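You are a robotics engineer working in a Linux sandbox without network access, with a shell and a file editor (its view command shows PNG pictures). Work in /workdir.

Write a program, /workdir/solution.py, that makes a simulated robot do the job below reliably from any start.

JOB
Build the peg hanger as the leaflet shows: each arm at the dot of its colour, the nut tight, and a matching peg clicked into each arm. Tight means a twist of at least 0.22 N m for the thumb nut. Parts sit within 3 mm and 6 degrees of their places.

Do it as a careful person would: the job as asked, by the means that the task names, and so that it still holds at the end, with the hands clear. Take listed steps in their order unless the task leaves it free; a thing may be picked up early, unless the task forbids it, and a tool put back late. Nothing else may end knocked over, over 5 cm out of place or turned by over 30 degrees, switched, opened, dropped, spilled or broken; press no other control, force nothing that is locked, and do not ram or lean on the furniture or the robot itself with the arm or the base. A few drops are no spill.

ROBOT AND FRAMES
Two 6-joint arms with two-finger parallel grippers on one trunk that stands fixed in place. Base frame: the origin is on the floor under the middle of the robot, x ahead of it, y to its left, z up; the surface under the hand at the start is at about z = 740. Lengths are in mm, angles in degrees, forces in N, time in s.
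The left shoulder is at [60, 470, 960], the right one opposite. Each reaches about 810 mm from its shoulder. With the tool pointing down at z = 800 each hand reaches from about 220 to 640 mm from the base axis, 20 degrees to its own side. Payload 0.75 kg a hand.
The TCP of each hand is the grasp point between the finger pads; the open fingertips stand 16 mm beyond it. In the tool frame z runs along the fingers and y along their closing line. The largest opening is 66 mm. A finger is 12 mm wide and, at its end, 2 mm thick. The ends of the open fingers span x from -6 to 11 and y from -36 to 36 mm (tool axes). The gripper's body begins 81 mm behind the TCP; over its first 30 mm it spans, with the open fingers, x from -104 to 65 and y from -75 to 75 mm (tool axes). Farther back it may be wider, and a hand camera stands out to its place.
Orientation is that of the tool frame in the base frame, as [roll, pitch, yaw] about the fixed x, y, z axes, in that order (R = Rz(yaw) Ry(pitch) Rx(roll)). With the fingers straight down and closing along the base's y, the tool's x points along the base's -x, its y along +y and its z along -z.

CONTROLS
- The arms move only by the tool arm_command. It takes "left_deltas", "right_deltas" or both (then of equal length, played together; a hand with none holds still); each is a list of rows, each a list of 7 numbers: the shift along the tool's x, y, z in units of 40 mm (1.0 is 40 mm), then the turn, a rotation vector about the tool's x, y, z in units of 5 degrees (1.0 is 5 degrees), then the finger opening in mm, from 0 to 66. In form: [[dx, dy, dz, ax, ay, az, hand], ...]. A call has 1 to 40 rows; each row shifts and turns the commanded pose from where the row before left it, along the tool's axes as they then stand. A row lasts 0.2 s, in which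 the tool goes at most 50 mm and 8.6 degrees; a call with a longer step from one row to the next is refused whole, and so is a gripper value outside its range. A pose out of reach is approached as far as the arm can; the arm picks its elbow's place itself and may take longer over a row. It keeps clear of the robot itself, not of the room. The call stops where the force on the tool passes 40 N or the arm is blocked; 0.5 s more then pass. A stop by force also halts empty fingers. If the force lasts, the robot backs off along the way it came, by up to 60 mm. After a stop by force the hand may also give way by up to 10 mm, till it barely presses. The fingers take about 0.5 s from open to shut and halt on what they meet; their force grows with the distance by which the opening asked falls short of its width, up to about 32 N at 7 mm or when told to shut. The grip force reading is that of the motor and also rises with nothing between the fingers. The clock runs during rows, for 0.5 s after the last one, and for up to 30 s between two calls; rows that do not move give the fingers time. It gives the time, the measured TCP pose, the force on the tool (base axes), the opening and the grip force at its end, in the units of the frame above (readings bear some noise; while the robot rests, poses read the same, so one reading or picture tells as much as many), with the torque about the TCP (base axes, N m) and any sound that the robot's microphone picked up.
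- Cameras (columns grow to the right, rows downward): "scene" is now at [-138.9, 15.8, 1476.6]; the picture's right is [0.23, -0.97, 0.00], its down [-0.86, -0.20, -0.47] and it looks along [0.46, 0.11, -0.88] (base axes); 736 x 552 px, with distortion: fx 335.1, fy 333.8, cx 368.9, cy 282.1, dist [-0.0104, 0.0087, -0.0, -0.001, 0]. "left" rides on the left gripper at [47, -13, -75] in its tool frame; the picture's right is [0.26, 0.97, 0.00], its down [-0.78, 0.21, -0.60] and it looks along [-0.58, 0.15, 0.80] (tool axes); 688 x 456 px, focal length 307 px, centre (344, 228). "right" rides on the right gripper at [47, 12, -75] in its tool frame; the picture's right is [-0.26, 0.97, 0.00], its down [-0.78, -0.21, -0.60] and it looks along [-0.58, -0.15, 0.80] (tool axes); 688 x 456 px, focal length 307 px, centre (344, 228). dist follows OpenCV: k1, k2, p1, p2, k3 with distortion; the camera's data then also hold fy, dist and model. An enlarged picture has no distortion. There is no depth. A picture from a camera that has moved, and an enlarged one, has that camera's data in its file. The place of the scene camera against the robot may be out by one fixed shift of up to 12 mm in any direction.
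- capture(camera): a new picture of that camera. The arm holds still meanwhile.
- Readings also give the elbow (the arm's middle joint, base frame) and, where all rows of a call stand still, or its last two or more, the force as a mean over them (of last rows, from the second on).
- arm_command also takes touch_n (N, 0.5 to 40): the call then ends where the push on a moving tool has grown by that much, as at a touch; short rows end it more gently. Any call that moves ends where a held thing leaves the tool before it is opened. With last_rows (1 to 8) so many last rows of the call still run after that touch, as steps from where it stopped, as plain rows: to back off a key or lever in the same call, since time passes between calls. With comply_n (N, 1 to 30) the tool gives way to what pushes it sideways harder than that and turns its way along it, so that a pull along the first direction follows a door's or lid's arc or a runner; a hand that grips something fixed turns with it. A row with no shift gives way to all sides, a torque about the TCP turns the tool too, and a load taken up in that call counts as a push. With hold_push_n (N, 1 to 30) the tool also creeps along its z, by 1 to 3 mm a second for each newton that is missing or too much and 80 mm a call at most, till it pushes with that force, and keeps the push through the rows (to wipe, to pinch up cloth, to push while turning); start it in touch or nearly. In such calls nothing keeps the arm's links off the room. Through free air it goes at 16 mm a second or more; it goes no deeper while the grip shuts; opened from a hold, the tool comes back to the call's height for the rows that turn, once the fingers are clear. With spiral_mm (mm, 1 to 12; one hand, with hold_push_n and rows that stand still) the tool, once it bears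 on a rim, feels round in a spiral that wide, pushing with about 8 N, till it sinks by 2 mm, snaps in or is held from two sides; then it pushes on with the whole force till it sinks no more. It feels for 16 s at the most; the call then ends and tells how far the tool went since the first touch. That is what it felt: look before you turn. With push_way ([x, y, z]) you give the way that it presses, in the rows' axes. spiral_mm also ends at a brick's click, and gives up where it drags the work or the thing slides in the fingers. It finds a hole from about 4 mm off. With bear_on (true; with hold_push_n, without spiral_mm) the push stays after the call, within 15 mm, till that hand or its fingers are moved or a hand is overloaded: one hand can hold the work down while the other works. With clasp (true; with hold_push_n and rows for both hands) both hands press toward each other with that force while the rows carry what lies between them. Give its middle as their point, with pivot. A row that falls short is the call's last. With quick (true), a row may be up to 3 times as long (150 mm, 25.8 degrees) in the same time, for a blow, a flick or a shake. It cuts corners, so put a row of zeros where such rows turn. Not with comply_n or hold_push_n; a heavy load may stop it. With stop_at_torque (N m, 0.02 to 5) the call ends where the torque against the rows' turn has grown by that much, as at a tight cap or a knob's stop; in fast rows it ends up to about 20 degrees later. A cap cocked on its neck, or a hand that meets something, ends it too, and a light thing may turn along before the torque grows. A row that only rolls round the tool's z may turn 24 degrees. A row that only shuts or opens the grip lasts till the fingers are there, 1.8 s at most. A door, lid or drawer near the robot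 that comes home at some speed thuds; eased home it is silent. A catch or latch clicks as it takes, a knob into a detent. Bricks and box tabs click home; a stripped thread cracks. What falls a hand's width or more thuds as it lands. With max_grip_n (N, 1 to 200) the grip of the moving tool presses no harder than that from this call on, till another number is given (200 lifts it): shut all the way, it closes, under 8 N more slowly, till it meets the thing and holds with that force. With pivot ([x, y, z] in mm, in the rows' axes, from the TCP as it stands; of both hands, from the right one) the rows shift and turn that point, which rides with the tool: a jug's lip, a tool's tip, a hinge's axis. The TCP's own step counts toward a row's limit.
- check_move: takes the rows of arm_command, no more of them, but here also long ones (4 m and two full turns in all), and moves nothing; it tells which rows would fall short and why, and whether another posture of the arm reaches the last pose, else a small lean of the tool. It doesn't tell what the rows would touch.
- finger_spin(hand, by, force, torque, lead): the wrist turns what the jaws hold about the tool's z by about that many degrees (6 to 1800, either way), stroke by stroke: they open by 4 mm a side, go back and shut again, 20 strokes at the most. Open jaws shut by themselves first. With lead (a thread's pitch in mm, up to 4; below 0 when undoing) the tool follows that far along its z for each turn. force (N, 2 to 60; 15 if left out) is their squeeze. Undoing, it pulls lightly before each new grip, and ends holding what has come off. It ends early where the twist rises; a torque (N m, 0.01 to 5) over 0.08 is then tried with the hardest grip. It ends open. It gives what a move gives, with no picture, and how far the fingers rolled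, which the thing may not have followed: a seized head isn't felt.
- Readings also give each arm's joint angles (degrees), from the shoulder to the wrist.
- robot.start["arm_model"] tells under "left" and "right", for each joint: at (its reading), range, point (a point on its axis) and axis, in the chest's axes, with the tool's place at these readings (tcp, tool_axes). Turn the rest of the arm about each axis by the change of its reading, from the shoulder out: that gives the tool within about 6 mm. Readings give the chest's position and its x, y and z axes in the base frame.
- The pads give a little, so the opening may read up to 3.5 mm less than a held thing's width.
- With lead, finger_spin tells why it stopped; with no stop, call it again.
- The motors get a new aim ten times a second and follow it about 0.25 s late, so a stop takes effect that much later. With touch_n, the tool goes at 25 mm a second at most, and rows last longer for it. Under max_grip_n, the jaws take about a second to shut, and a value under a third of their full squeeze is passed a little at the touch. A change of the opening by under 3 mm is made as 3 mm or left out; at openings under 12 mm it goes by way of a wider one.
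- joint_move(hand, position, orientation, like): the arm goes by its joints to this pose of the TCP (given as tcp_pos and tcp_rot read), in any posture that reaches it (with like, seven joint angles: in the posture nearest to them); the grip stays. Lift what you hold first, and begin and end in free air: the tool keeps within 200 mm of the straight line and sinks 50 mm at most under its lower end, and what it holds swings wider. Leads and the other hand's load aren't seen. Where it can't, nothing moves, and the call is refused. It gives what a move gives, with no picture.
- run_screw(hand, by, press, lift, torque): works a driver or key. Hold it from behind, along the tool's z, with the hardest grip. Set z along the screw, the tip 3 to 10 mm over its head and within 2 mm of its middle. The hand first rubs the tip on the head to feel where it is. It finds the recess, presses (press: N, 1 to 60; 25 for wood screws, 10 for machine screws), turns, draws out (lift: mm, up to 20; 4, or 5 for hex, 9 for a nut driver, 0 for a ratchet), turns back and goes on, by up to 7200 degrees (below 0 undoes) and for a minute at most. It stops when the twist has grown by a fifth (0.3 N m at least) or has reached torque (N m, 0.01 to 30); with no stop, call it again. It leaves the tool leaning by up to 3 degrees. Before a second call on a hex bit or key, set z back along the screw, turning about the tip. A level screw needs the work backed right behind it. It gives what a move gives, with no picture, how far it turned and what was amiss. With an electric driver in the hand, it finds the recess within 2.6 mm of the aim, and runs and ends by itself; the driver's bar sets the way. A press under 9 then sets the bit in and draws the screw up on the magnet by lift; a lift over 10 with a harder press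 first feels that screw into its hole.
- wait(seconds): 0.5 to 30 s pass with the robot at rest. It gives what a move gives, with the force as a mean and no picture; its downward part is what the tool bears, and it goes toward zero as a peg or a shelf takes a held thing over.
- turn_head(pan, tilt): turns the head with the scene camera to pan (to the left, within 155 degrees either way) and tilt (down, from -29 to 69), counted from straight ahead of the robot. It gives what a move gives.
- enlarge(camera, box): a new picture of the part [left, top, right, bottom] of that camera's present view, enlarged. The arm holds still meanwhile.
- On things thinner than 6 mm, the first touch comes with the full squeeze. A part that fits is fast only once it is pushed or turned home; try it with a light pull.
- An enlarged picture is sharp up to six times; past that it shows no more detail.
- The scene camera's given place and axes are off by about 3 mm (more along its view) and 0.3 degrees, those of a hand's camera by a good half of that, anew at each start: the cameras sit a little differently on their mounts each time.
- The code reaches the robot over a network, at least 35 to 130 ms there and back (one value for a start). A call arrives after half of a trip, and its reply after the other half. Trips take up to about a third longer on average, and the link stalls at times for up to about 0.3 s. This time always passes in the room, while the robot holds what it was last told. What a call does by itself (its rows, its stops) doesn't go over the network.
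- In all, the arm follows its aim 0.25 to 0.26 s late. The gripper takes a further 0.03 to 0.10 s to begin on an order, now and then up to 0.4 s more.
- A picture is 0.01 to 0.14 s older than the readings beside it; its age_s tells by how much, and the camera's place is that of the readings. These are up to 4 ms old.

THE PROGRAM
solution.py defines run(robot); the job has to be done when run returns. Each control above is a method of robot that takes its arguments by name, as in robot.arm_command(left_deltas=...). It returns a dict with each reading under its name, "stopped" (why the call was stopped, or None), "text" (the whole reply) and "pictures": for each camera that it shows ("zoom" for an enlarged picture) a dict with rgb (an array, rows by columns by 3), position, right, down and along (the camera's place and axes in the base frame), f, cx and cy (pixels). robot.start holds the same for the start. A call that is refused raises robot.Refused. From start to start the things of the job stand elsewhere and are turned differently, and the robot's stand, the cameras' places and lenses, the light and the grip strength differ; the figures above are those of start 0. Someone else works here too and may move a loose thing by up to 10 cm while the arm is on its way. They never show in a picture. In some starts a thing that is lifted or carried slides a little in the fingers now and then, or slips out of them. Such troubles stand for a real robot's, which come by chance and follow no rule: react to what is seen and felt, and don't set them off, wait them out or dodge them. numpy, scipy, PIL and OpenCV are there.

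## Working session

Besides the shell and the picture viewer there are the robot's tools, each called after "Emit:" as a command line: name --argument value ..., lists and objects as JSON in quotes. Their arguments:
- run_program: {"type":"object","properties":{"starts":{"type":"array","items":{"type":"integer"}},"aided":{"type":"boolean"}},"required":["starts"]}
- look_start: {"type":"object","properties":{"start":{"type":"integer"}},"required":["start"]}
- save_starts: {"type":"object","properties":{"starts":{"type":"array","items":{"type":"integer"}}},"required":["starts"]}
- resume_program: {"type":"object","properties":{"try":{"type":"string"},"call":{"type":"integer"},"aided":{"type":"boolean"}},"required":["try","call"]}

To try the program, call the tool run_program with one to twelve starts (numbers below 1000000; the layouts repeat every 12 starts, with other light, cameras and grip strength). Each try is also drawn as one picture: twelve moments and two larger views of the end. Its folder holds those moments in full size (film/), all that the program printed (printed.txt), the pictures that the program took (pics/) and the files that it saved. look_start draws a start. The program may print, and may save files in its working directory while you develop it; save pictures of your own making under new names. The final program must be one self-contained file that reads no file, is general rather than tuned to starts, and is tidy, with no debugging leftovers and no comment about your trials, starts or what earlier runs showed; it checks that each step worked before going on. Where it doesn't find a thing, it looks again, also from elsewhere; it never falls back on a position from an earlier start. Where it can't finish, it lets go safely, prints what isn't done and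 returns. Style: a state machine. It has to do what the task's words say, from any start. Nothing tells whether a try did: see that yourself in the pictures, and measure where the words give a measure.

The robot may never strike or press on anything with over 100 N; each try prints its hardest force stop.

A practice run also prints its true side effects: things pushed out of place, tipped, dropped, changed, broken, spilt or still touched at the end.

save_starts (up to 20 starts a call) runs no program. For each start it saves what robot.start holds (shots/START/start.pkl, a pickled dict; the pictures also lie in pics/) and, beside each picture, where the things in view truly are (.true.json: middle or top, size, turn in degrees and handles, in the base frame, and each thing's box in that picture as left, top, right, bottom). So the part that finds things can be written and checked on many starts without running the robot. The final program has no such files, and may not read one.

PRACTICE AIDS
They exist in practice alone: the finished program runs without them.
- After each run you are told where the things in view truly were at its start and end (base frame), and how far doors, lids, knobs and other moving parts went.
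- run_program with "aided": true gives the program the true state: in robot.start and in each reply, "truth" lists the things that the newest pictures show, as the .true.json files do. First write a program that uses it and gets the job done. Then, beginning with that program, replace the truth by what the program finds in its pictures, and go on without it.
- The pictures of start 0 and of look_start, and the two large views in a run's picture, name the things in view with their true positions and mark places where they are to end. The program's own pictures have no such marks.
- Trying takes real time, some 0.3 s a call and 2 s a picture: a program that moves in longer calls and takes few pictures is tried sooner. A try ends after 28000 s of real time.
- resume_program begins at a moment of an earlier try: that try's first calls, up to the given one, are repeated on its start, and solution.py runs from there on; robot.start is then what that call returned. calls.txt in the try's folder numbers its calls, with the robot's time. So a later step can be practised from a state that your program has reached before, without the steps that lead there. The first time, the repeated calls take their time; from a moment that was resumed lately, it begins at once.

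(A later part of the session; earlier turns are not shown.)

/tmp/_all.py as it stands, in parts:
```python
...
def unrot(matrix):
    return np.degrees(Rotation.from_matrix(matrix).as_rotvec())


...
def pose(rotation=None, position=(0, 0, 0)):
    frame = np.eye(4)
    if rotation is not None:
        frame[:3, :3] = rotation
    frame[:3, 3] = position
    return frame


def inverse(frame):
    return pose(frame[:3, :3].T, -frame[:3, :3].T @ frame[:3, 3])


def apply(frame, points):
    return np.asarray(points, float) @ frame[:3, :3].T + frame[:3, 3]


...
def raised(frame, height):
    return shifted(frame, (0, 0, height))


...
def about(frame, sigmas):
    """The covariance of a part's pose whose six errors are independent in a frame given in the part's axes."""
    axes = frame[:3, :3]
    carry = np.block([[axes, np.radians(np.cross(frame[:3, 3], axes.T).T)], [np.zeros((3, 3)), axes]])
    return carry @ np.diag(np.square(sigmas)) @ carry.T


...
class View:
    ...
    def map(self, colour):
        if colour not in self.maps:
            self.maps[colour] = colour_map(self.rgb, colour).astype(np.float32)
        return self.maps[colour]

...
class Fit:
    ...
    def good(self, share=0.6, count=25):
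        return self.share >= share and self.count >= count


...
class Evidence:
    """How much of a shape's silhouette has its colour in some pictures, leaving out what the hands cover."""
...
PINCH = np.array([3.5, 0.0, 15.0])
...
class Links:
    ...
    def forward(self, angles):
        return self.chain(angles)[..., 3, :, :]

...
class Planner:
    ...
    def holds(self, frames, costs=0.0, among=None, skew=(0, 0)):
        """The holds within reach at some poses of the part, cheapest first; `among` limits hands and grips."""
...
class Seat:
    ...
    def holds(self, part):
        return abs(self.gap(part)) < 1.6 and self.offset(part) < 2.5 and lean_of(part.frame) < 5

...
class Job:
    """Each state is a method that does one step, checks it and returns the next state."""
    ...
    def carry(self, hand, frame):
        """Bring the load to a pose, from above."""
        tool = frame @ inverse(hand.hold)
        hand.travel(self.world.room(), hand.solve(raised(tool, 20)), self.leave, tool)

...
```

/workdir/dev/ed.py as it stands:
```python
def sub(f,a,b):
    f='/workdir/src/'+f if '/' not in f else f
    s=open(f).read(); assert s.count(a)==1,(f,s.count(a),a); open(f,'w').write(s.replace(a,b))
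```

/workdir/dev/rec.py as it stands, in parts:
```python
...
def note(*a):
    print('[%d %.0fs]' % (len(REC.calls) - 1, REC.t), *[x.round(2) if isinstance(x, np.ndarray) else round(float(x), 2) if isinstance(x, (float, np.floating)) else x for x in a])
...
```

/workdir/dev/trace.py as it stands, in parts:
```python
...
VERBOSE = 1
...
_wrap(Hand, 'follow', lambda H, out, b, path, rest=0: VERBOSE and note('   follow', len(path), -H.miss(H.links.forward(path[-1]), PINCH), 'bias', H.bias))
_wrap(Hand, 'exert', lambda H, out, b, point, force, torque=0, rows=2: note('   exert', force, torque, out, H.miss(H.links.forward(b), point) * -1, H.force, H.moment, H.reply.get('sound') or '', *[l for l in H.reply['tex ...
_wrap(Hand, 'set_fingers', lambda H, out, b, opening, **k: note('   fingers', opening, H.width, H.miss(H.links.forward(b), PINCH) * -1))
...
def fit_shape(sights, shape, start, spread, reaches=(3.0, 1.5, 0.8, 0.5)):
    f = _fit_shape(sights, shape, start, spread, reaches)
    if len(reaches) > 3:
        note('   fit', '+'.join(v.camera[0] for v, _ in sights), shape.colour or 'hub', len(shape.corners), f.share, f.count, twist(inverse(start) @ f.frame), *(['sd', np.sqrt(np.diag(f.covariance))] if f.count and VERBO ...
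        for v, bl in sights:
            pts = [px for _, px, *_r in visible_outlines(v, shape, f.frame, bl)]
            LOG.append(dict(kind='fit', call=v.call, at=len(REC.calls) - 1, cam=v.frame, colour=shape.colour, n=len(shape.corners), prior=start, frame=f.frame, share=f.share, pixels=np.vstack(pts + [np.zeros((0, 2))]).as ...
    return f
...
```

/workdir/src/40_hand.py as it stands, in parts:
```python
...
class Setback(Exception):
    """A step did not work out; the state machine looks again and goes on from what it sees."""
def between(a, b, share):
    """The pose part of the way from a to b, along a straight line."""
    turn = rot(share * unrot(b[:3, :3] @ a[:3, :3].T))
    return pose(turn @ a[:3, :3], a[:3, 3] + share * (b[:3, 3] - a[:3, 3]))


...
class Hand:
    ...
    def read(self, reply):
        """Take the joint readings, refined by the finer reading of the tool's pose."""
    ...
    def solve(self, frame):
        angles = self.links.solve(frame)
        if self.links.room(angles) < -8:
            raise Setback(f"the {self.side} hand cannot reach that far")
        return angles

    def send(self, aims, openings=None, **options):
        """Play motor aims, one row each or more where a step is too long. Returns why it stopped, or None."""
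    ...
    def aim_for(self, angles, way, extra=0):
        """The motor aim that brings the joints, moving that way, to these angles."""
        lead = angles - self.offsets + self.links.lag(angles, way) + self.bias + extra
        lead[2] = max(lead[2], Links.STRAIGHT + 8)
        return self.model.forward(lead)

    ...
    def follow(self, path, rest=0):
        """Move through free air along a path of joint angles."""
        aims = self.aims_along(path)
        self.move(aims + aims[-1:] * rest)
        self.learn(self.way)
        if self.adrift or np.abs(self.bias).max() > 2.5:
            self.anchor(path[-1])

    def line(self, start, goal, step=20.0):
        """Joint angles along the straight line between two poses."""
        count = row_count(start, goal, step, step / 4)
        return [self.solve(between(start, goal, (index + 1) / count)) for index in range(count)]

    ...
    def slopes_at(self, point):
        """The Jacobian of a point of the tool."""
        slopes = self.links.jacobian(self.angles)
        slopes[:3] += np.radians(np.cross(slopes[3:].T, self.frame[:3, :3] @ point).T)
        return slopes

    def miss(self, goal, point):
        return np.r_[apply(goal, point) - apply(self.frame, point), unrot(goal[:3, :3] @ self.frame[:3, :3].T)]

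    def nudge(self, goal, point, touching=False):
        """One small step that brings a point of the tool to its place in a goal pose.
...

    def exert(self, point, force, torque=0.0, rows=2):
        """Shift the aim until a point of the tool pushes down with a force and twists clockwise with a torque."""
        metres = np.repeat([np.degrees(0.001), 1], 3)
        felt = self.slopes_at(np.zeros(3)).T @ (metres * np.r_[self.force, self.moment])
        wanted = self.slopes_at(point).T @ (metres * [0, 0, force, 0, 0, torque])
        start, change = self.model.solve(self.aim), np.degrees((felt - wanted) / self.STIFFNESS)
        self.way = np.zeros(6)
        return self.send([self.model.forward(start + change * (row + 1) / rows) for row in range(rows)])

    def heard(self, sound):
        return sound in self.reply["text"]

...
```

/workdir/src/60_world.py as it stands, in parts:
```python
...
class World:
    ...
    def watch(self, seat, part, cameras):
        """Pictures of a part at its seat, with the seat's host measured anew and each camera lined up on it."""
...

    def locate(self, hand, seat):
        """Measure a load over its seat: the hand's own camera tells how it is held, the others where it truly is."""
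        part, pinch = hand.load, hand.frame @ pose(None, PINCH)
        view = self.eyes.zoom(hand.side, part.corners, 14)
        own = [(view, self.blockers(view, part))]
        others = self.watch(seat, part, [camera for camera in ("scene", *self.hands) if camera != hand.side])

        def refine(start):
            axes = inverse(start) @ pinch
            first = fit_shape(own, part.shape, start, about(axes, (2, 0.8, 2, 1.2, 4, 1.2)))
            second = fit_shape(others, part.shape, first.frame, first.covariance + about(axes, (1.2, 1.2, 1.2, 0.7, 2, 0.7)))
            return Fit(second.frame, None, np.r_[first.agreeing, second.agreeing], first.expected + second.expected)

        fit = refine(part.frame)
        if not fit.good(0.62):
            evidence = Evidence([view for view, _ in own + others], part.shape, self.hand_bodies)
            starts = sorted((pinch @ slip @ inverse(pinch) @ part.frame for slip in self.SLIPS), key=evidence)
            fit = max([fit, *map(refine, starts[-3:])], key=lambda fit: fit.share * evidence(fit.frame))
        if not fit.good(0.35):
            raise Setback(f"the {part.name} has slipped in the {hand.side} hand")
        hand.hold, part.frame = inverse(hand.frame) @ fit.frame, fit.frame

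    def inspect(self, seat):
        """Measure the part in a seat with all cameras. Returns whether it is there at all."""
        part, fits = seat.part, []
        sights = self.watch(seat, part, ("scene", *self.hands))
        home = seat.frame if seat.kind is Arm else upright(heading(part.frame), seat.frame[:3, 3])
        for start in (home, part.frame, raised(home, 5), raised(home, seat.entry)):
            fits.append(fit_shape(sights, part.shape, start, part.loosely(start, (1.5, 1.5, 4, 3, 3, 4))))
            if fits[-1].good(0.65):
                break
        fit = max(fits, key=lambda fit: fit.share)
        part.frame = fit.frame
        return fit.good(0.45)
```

View /workdir/m1.png

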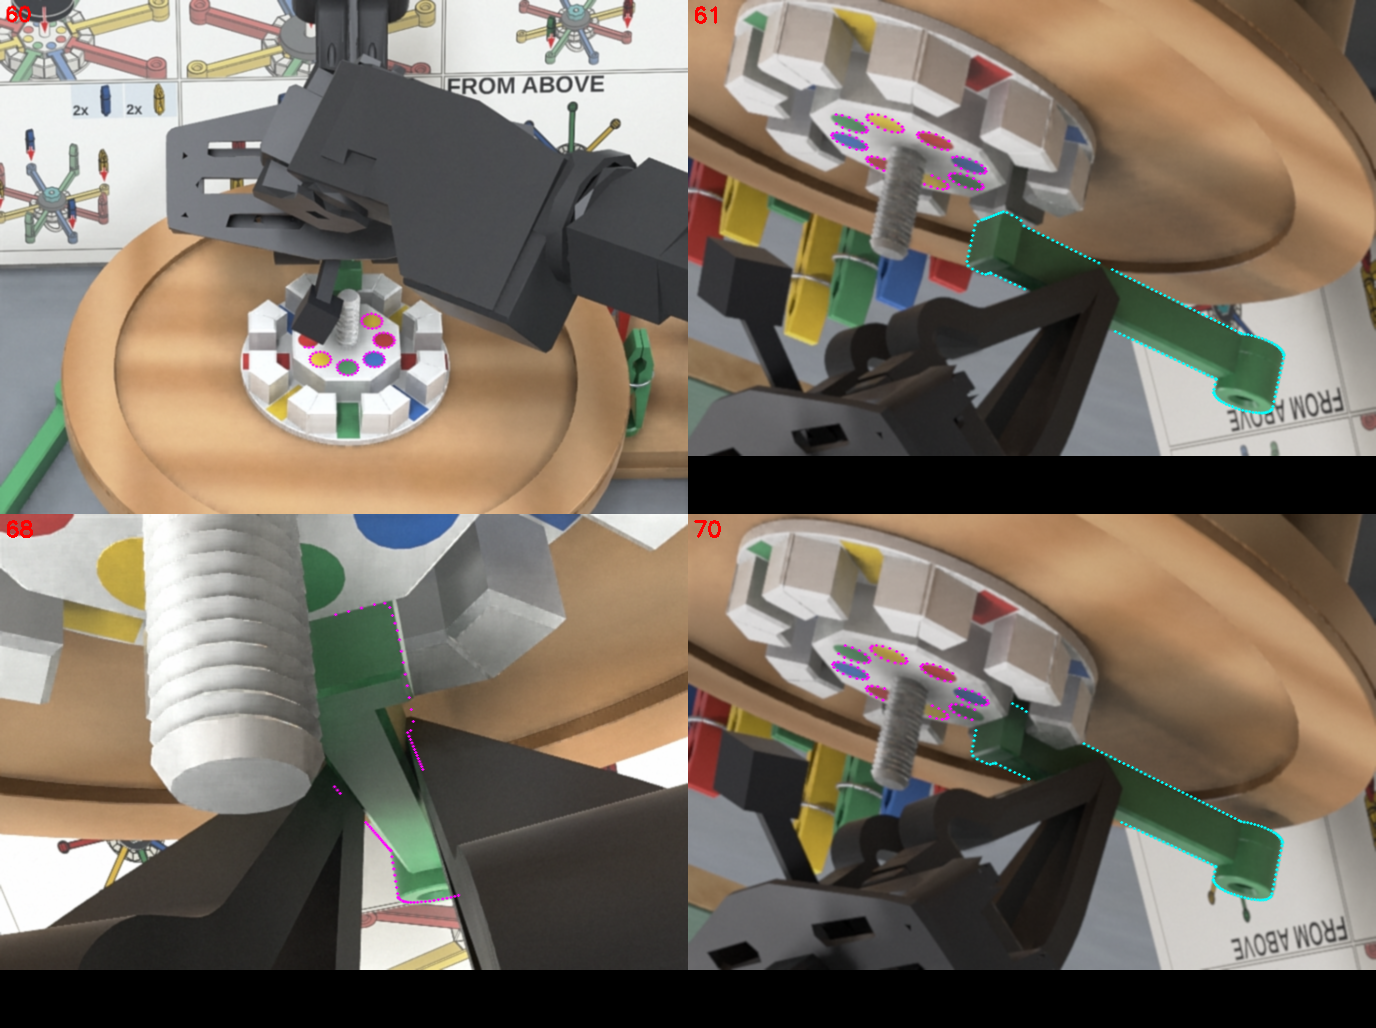

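```bash
cd /workdir; for r in 012_start0 012_start3; do grep -B1 -A1 "nudge!" runs/$r/printed.txt | grep -v "^--" | sed -e 's/way.*Fz/Fz/' | cut -c1-150; done | head -60
```

```text
[43 67s]    nudge [ 0.08 -0.43 -0.22 -0.42 -0.47 -0.31] dq [-0.01  0.02  0.03  0.   -0.   -0.2 ] Fz 0.6
[44 68s]    nudge! [ 0.29  0.36  1.73 -0.3  -0.34 -0.22] dq [-0.06  0.25 -0.03 -0.01 -0.02  0.07] Fz 3.7
[45 69s]    nudge! [-0.02  1.08  0.41 -0.27 -0.2   0.06] dq [-0.    0.39  0.05 -0.18 -0.05  0.53] Fz 2.4
[46 70s]    fingers 26.0 25.8 [ 0.12  0.02 -0.36 -0.12 -0.1   0.17]
[61 94s]    nudge [0.33 0.11 0.13 0.38 0.03 0.14] dq [ 0.15 -0.01  0.03 -0.23 -0.45  0.16] Fz 1.5
[62 94s]    nudge! [ 1.25 -1.14  4.93 -0.32 -0.55 -0.36] dq [-0.08  0.16 -0.07  0.95 -0.04 -1.47] Fz 3.5
[63 95s]    nudge! [ 1.5  -1.08  6.4  -0.42 -0.5  -0.19] dq [-0.03  0.12  0.12  0.28 -0.22 -0.21] Fz 3.6
[64 96s]    press [3, 6] None [-3.    2.88 -7.74  1.6  -0.51 -0.85] [  9.4 -11.4   6.1] None []
[82 123s]    nudge [ 0.22  0.08  0.05  0.17  0.08 -0.15] dq [-0.01  0.02 -0.11 -0.09  0.2  -0.01] Fz 0.7
[83 124s]    nudge! [ 0.78 -0.84  2.47  0.12  0.09 -0.13] dq [ 0.04  0.34 -0.2   0.07 -0.17 -0.02] Fz 2.2
[84 125s]    nudge! [ 2.01 -1.29  4.87 -0.12 -0.11 -0.27] dq [-0.08  0.19 -0.13  0.21 -0.25 -0.39] Fz 2.0
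[85 126s]    press [3, 6] None [ -3.24   4.04 -10.34   2.6    0.03  -0.7 ] [ 2.8 -6.1  4.8] None []
[86 127s]    nudge! [ 0.69 -0.99 -0.63 -0.04  0.05  0.23] dq [ 0.05  0.51 -0.11  0.08 -0.43  0.14] Fz 4.2
[87 128s]    fingers 22.0 21.9 [ 0.17 -0.09 -0.1  -0.05 -0.05  0.04]
[107 152s]    nudge [-0.93  0.16  0.01  0.13  0.44  0.  ] dq [-0.11  0.03 -0.03  0.35  0.21 -0.28] Fz -0.2
[108 153s]    nudge! [-0.53  1.45 -1.69  0.65  0.49  0.15] dq [ 0.01  0.66 -0.02 -0.35 -0.16  0.29] Fz 0.0
[109 154s]    nudge! [ 0.19 -1.1  -0.03  0.21  0.16  0.17] dq [ 0.1   0.2  -0.01 -0.04 -0.71  0.26] Fz 2.3
[110 155s]    nudge! [ 0.41 -0.5   0.74  0.3   0.28  0.13] dq [ 0.    1.1  -0.53 -0.   -0.14  0.16] Fz 3.4
[111 156s]    fingers 22.0 21.9 [-0.27 -0.17  0.02 -0.02  0.08  0.02]
[125 179s]    nudge [ 0.36 -0.25 -0.6   0.32 -0.09  0.23] dq [ 0.14  0.56 -0.19 -0.91 -0.41  1.09] Fz 1.7
[126 180s]    nudge! [ 2.45 -1.9   4.43 -0.55 -0.43 -0.35] dq [-0.23  0.1  -0.05  1.5  -0.83 -1.61] Fz 1.9
[127 181s]    nudge! [ 1.06 -0.82  4.56 -0.01  0.34 -0.38] dq [-0.03  0.43 -0.55  0.1   1.06 -0.01] Fz 3.3
[128 182s]    press [3, 6] None [-3.01  2.34 -8.43  0.68  0.91 -0.51] [ 0.5 -0.8  4.2] None []
[129 183s]    nudge! [ 1.01 -1.16  2.51 -0.55 -0.09 -0.44] dq [-0.15  0.34 -0.02  1.18 -0.68 -1.25] Fz 5.2
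[130 184s]    nudge! [ 0.94 -0.79  1.75 -0.14 -0.23 -0.41] dq [-0.05  0.23 -0.23  0.44 -0.21 -0.76] Fz 5.0
[131 186s]    fingers 22.0 21.9 [ 0.24 -0.71  0.05 -0.26 -0.16 -0.08]
[38 61s]    follow 3 [ 0.56  0.28  0.71 -0.1  -0.46 -0.  ] bias [-0.08  0.26 -0.31  0.42  0.42 -0.36]
[39 62s]    nudge! [ 0.1   0.14  1.33 -0.16  0.06 -0.04] dq [-0.17  0.98 -0.19  0.7  -0.49 -0.74] Fz 5.4
[40 64s]    fingers 22.0 22.0 [-0.11 -0.2   0.01 -0.04  0.04  0.08]
[57 88s]    nudge [ 0.17  0.53  0.45 -0.45  0.23 -0.01] dq [-0.03  0.03 -0.03  0.1   0.04 -0.37] Fz 1.0
[58 88s]    nudge! [ 0.04  0.42  3.22 -0.15  0.37 -0.5 ] dq [-0.03  0.13  0.03  0.05 -0.01  0.59] Fz 2.1
[59 89s]    nudge! [ 0.89  1.05  4.24  0.16  0.31 -0.46] dq [-0.07  0.21 -0.    0.03 -0.46  0.19] Fz 2.4
[60 90s]    press [3, 6] None [-0.35 -3.6  -6.42  0.72  1.24 -1.11] [17.2 12.3  6.2] None []
[61 91s]    nudge! [ 0.23 -0.53  1.75 -0.08 -0.06 -0.05] dq [-0.02  0.36  0.31 -0.39 -0.51  0.51] Fz 4.2
[62 93s]    fingers 22.0 21.7 [ 0.71 -0.03 -0.06  0.03 -0.31 -0.08]
```

```bash
cd /workdir/dev; python3 - <<'E'
from ed import sub
s=open('../src/60_world.py').read()
a=s.index('    def locate('); b=s.index('    def inspect(')
s=s[:a]+'''    def locate(self, hand, seat):
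        """Measure a load over its seat from the head and from the other hand; it may have slid or swung in the grip."""
        part, pinch = hand.load, hand.frame @ pose(None, PINCH)
        sights = self.watch(seat, part, [camera for camera in ("scene", *self.hands) if camera != hand.side])

        def refine(start):
            return fit_shape(sights, part.shape, start, about(inverse(start) @ pinch, (2, 1, 2, 1.2, 4, 1.2)))

        fit = refine(part.frame)
        if not fit.good(0.62):
            evidence = Evidence([view for view, _ in sights], part.shape, self.hand_bodies)
            starts = sorted((pinch @ slip @ inverse(pinch) @ part.frame for slip in self.SLIPS), key=evidence)
            fit = max([fit, *map(refine, starts[-3:])], key=lambda fit: fit.share * evidence(fit.frame))
        if not fit.good(0.4):
            raise Setback(f"the {part.name} has slipped in the {hand.side} hand")
        hand.hold, part.frame = inverse(hand.frame) @ fit.frame, fit.frame

'''+s[b:]
open('../src/60_world.py','w').write(s)
s=open('../src/40_hand.py').read()
a=s.index('    def exert('); b=s.index('    def heard(')
s=s[:a]+'''    def exert(self, angles, point, force, torque=0.0, rows=2):
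        """Aim so far beyond a posture that a point of the tool pushes down there, and twists clockwise."""
        load = self.slopes_at(point).T @ [0, 0, -force * np.degrees(0.001), 0, 0, -torque]
        extra = np.degrees(load / self.STIFFNESS)
        self.way = np.clip(extra / 0.15, -1, 1)
        start, goal = self.aim, self.aim_for(angles, self.way, extra)
        return self.send([between(start, goal, (row + 1) / rows) for row in range(rows)])

'''+s[b:]
open('../src/40_hand.py','w').write(s)
sub('/workdir/dev/trace.py',"b, point, force, torque=0, rows=2: note('   exert', force, torque, out, H.miss(H.links.forward(b), point) * -1,","b, q, point, force, torque=0, rows=2: note('   exert', force, torque, out, H.miss(H.links.forward(q), point) * -1, 'dq', H.angles - q,")
E
cat > x2.py <<'E'

def exp(self):
    global VERBOSE
    hold, seat, part = self.holds[1], self.seat, self.part
    hand, goal = hold.hand, inverse(seat.frame) @ hold.frame
    goal[2, 3] = seat.entry
    self.carry(hand, raised(seat.frame @ goal, 16))
    self.world.locate(hand, seat)
    mouth = lambda h: raised(seat.frame @ goal, h) @ inverse(hand.hold)
    hand.follow(hand.line(hand.frame, mouth(9), 6))
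    def peek():
        keep = hand.hold; F = inverse(seat.frame) @ part.frame
        note('   KIN tip', apply(F, part.tip) - part.tip, unrot(F[:3, :3]))
        self.world.locate(hand, seat); hand.hold = keep; part.frame = hand.frame @ keep
    for h in (7, 5.5, 4, 3, 2, 1, 0, -1, -2, -3.5):
        hand.nudge(mouth(h), hand.tip, touching=h < 2.5); peek()
    q = hand.solve(mouth(-1))
    for f in (2, 4, 6):
        hand.exert(q, hand.tip, f); peek()
Job.exp = exp
E
grep "==" ../runs/015_start3/printed.txt; python3 mkres.py 015_start3 $(grep "== insert" ../runs/015_start3/printed.txt | sed 's/\[//;s/ .*//') exp x2.py
```

```text
[0 0s] == calibrate
[29 45s] == survey
[31 45s] == choose
[31 45s] == take green arm 0 L(53,7 az-87 t0 b122) L(53,7 az-80 t0 b92) R(38,7 az100 t40 b63) R(38,7 az0 t40 b37)
[37 58s] == set_down
[42 70s] == take green arm 0 R(38,7 az100 t40 b63) R(38,7 az0 t40 b37)
[51 80s] == insert
[70 94s] == recover
015_start3 51 insert
```

Emit:
resume_program --try "015_start3" --call 51

```text
start 3: the program ran to its end; ended at 106 s after 43 calls; force stops 0; side effects: ph arm2 is still touched; picture: runs/016_start3/film.png
truly, at the start (base frame, mm): hanger arm middle [583.0, 184.0, 749.0], turned -2.0 degrees; hanger arm middle [361.0, 14.0, 749.0], turned 28.0 degrees; hanger arm middle [269.0, 269.0, 749.0], turned -166.0 degrees; hanger arm middle [495.0, 293.0, 749.0], turned -5.0 degrees; hanger arm middle [459.0, 234.0, 749.0], turned 1.0 degrees; hanger arm middle [742.0, 320.0, 749.0], turned -141.0 degrees; hanger arm middle [522.0, 95.0, 749.0], turned -24.0 degrees; hanger arm middle [366.0, 127.0, 749.0], turned 8.0 degrees; clamping disc middle [371.0, -255.0, 744.0], turned 102.0 degrees; swivel peg middle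 [536.0, -281.0, 785.0], turned -89.0 degrees; swivel peg middle [593.0, -328.0, 785.0], turned -89.0 degrees; swivel peg middle [534.0, -185.0, 785.0], turned -89.0 degrees; swivel peg middle [591.0, -232.0, 785.0], turned -89.0 degrees; swivel peg middle [590.0, -184.0, 785.0], turned -89.0 degrees; swivel peg middle [535.0, -233.0, 785.0], turned -89.0 degrees; swivel peg middle [592.0, -280.0, 785.0], turned -89.0 degrees
truly, at the end (base frame, mm): hanger arm middle [583.0, 184.0, 749.0], turned -2.0 degrees; hanger arm middle [361.0, 14.0, 749.0], turned 28.0 degrees; hanger arm middle [594.0, -52.0, 831.0], turned 0.0 degrees; hanger arm middle [495.0, 293.0, 749.0], turned -5.0 degrees; hanger arm middle [459.0, 234.0, 749.0], turned 1.0 degrees; hanger arm middle [742.0, 320.0, 749.0], turned -141.0 degrees; hanger arm middle [522.0, 95.0, 749.0], turned -24.0 degrees; hanger arm middle [366.0, 127.0, 749.0], turned 8.0 degrees; clamping disc middle [371.0, -255.0, 744.0], turned 102.0 degrees; swivel peg middle [536.0, -281.0, 785.0], turned -89.0 degrees; swivel peg middle [593.0, -328.0, 785.0], turned -89.0 degrees; swivel peg middle [534.0, -185.0, 785.0], turned -89.0 degrees; swivel peg middle [591.0, -232.0, 785.0], turned -89.0 degrees; swivel peg middle [590.0, -184.0, 785.0], turned -89.0 degrees; swivel peg middle [535.0, -233.0, 785.0], turned -89.0 degrees; swivel peg middle [592.0, -280.0, 785.0], turned -89.0 degrees
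.02  0.17 -0.04] dq [ 0.01  0.25 -0.05  0.01  0.01 -0.03] way [ 1  1 -1 -1  1  1] bias [-0.08  0.12  0.28 -0.37 -0.4   0.31] Fz 2.6
[29 100s]    KIN tip [ 0.66  0.73 12.76] [-0.02  0.17 -0.04]
[30 100s]    fit s hub 40 0.98 71 [-0.13 -0.09 -0.   -0.   -0.01 -0.04]
[31 100s]    fit l hub 40 0.84 87 [ 0.41 -0.78 -0.78  0.15  0.08  0.07]
[31 100s]    fit s+l green 128 0.79 126 [ 0.2  -0.56  0.01  1.21  0.    0.33]
[31 100s]    located tip [ 0.98  0.31 12.76] turn [1.19 0.17 0.33]
[32 101s]    nudge! [ 1.41  0.59  2.14  0.09 -0.04 -0.25] dq [-0.01  0.    0.09 -0.31 -0.11  0.48] way [ 1  1 -1 -1  1  1] bias [-0.08  0.12  0.28 -0.37 -0.4   0.31] Fz 2.3
[32 101s]    KIN tip [ 1.41  0.59 12.64] [ 0.09 -0.04 -0.25]
[33 101s]    fit s hub 40 0.99 72 [ 0.43  0.13  0.   -0.   -0.01  0.  ]
[34 101s]    fit l hub 40 0.84 87 [ 0.35 -0.71 -0.71  0.15  0.09  0.04]
[34 101s]    fit s+l green 128 0.81 128 [ 0.8  -0.22  0.21  0.98  0.33 -0.24]
[34 101s]    located tip [ 1.78  0.22 12.82] turn [ 1.08  0.29 -0.49]
[35 103s]    exert 2 0 None [-1.91 -0.91 -7.55  0.24  0.74 -0.36] dq [-0.09  0.33  0.57  0.44 -0.41  0.51] [10.2 10.1  4. ] [-0.14  0.05 -0.21] 
[35 103s]    KIN tip [-1.91 -0.91  5.45] [ 0.24  0.74 -0.36]
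[36 103s]    fit s hub 40 1.0 52 [-1.2  -1.12 -0.   -0.01 -0.02  0.13]
[37 103s]    fit l hub 40 0.82 82 [ 0.24 -0.82 -0.74  0.14  0.05  0.04]
[37 103s]    fit s+l green 128 0.77 111 [ 0.77  0.07  0.15  0.99  0.51 -0.47]
[37 103s]    located tip [0.06 0.18 5.54] turn [ 1.23  1.25 -0.97]
[38 104s]    exert 4 0 None [-1.96 -0.86 -8.47  0.64  1.07 -0.54] dq [-0.22  0.37  0.56  0.96 -0.53  0.51] [5.9 3.9 1.6] [-0.14 -0.07 -0.23] 
[38 104s]    KIN tip [-0.77  0.2   4.52] [ 0.64  1.07 -0.67]
[39 104s]    fit s hub 40 1.0 50 [ 0.03 -0.01  0.   -0.01 -0.01  0.01]
[40 104s]    fit l hub 40 0.82 81 [ 0.16 -0.6  -0.63  0.12  0.03  0.02]
[40 104s]    fit s+l green 128 0.74 103 [ 0.72  0.14  0.41  0.95  0.53 -0.57]
[40 104s]    located tip [-0.08  0.3   4.88] turn [ 1.58  1.6  -1.25]
[41 106s]    exert 6 0 None [-1.91 -1.09 -9.35  0.91  1.27 -0.72] dq [-0.32  0.38  0.65  1.24 -0.66  0.61] [6.2 1.5 3.9] [ 0.06 -0.21  0.07] 
[41 106s]    KIN tip [-0.75 -0.02  3.64] [ 0.91  1.27 -0.85]
[42 106s]    fit s hub 40 1.0 49 [ 0.12 -0.01  0.   -0.01 -0.01 -0.17]
[43 106s]    fit l hub 40 0.83 82 [ 0.07 -0.82 -0.6   0.13  0.07  0.07]
[43 106s]    fit s+l green 128 0.75 104 [ 1.04  0.21  0.38  0.99  0.61 -0.61]
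[43 106s]    located tip [0.17 0.23 3.94] turn [ 1.9   1.89 -1.3 ]
real time 93
```

```bash
cd /workdir; grep -v "hub 40" runs/016*/printed.txt | sed -e 's/way.*Fz/Fz/' | cut -c1-170
```

```text
[1 85s]    follow 21 [-1.43  0.52  1.43  0.49  0.13 -0.04] bias [ 0.    0.52 -0.69 -0.27  0.38 -0.28]
[3 85s]    fit s+l green 128 0.87 150 [-0.24  0.02  0.43  1.53  0.24 -0.78]
[3 85s]    located tip [-1.6   0.6  31.91] turn [ 2.02  0.37 -0.72]
[4 87s]    follow 2 [-0.96  0.08  2.45  0.18  0.36  0.15] bias [ 0.06  0.39 -0.13 -0.65 -0.14  0.55]
[5 88s]    nudge [ 0.13  1.23  0.19  0.15 -0.06 -0.04] dq [ 0.12  0.72 -0.4  -0.7  -0.26  0.78] Fz 1.4
[5 88s]    KIN tip [ 0.13  1.23 21.19] [ 0.15 -0.06 -0.04]
[7 88s]    fit s+l green 128 0.79 132 [ 0.25 -0.44 -0.08  0.64 -0.14  0.33]
[7 88s]    located tip [ 0.35  0.81 21.12] turn [ 0.79 -0.2   0.27]
[8 90s]    nudge [ 1.53  0.23  1.33  0.05 -0.24  0.06] dq [-0.13  0.03  0.08 -0.2  -0.24 -0.09] Fz 1.3
[8 90s]    KIN tip [ 1.53  0.23 20.83] [ 0.05 -0.24  0.06]
[10 90s]    fit s+l green 128 0.81 134 [-0.64 -0.41 -0.63  1.04  0.25  0.14]
[10 90s]    located tip [ 0.93 -0.15 20.17] turn [1.09 0.01 0.23]
[11 91s]    nudge [-1.26 -0.36 -1.08 -0.39  0.31 -0.35] dq [ 0.19  0.31 -0.04  0.07  0.68  0.29] Fz 0.2
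[11 91s]    KIN tip [-1.26 -0.36 16.92] [-0.39  0.31 -0.35]
[13 91s]    fit s+l green 128 0.73 123 [ 0.21 -0.08  0.13  1.17  0.26 -0.21]
[13 91s]    located tip [-1.02 -0.5  17.02] turn [ 0.78  0.57 -0.63]
[14 93s]    nudge [-0.44 -0.2  -0.67 -0.38  0.29 -0.06] dq [-0.08  0.09 -0.06  0.11 -0.29 -0.37] Fz 1.3
[14 93s]    KIN tip [-0.44 -0.19 16.33] [-0.38  0.29 -0.06]
[16 93s]    fit s+l green 128 0.8 133 [ 0.5  -0.16  0.36  1.14  0.27 -0.14]
[16 93s]    located tip [ 0.05 -0.34 16.66] turn [ 0.76  0.56 -0.17]
[17 94s]    nudge! [1.57 0.25 0.68 0.16 0.14 0.06] dq [-0.21  0.02 -0.07  0.2  -0.56 -0.02] Fz 1.9
[17 94s]    KIN tip [ 1.57  0.25 16.68] [0.16 0.14 0.06]
[19 94s]    fit s+l green 128 0.81 137 [ 0.23 -0.49 -0.16  1.22  0.08  0.29]
[19 94s]    located tip [ 1.79 -0.25 16.51] turn [1.37 0.23 0.3 ]
[20 95s]    nudge! [1.13 1.03 1.43 0.21 0.06 0.03] dq [ 0.09  0.03  0.02 -0.12 -0.07  0.19] Fz 0.9
[20 95s]    KIN tip [ 1.13  1.02 16.43] [0.21 0.06 0.03]
[22 95s]    fit s+l green 128 0.77 129 [ 0.25 -0.39  0.1   1.2   0.12  0.16]
[22 95s]    located tip [ 1.39  0.66 16.51] turn [1.4  0.18 0.2 ]
[23 97s]    nudge! [ 1.08  0.99  2.12  0.19  0.03 -0.02] dq [ 0.02  0.02  0.02 -0.09  0.01  0.13] Fz 1.7
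[23 97s]    KIN tip [ 1.08  0.99 16.12] [ 0.19  0.03 -0.02]
[25 97s]    fit s+l green 128 0.72 123 [ 0.42 -0.34  0.1   1.07  0.17  0.08]
[25 97s]    located tip [ 1.5   0.66 16.2 ] turn [1.26 0.2  0.07]
[26 98s]    nudge! [ 1.05  0.97  2.3   0.15  0.02 -0.08] dq [ 0.02  0.1  -0.03 -0.09  0.01  0.13] Fz 3.0
[26 98s]    KIN tip [ 1.05  0.97 15.3 ] [ 0.15  0.02 -0.08]
[28 98s]    fit s+l green 128 0.79 133 [ 0.73 -0.09  0.19  1.06  0.38 -0.39]
[28 98s]    located tip [ 1.73  0.86 15.46] turn [ 1.21  0.4  -0.44]
[29 100s]    nudge! [ 0.66  0.73  0.76 -0.02  0.17 -0.04] dq [ 0.01  0.25 -0.05  0.01  0.01 -0.03] Fz 2.6
[29 100s]    KIN tip [ 0.66  0.73 12.76] [-0.02  0.17 -0.04]
[31 100s]    fit s+l green 128 0.79 126 [ 0.2  -0.56  0.01  1.21  0.    0.33]
[31 100s]    located tip [ 0.98  0.31 12.76] turn [1.19 0.17 0.33]
[32 101s]    nudge! [ 1.41  0.59  2.14  0.09 -0.04 -0.25] dq [-0.01  0.    0.09 -0.31 -0.11  0.48] Fz 2.3
[32 101s]    KIN tip [ 1.41  0.59 12.64] [ 0.09 -0.04 -0.25]
[34 101s]    fit s+l green 128 0.81 128 [ 0.8  -0.22  0.21  0.98  0.33 -0.24]
[34 101s]    located tip [ 1.78  0.22 12.82] turn [ 1.08  0.29 -0.49]
[35 103s]    exert 2 0 None [-1.91 -0.91 -7.55  0.24  0.74 -0.36] dq [-0.09  0.33  0.57  0.44 -0.41  0.51] [10.2 10.1  4. ] [-0.14  0.05 -0.21] 
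[35 103s]    KIN tip [-1.91 -0.91  5.45] [ 0.24  0.74 -0.36]
[37 103s]    fit s+l green 128 0.77 111 [ 0.77  0.07  0.15  0.99  0.51 -0.47]
[37 103s]    located tip [0.06 0.18 5.54] turn [ 1.23  1.25 -0.97]
[38 104s]    exert 4 0 None [-1.96 -0.86 -8.47  0.64  1.07 -0.54] dq [-0.22  0.37  0.56  0.96 -0.53  0.51] [5.9 3.9 1.6] [-0.14 -0.07 -0.23] 
[38 104s]    KIN tip [-0.77  0.2   4.52] [ 0.64  1.07 -0.67]
[40 104s]    fit s+l green 128 0.74 103 [ 0.72  0.14  0.41  0.95  0.53 -0.57]
[40 104s]    located tip [-0.08  0.3   4.88] turn [ 1.58  1.6  -1.25]
[41 106s]    exert 6 0 None [-1.91 -1.09 -9.35  0.91  1.27 -0.72] dq [-0.32  0.38  0.65  1.24 -0.66  0.61] [6.2 1.5 3.9] [ 0.06 -0.21  0.07] 
[41 106s]    KIN tip [-0.75 -0.02  3.64] [ 0.91  1.27 -0.85]
[43 106s]    fit s+l green 128 0.75 104 [ 1.04  0.21  0.38  0.99  0.61 -0.61]
[43 106s]    located tip [0.17 0.23 3.94] turn [ 1.9   1.89 -1.3 ]
real time 93
```

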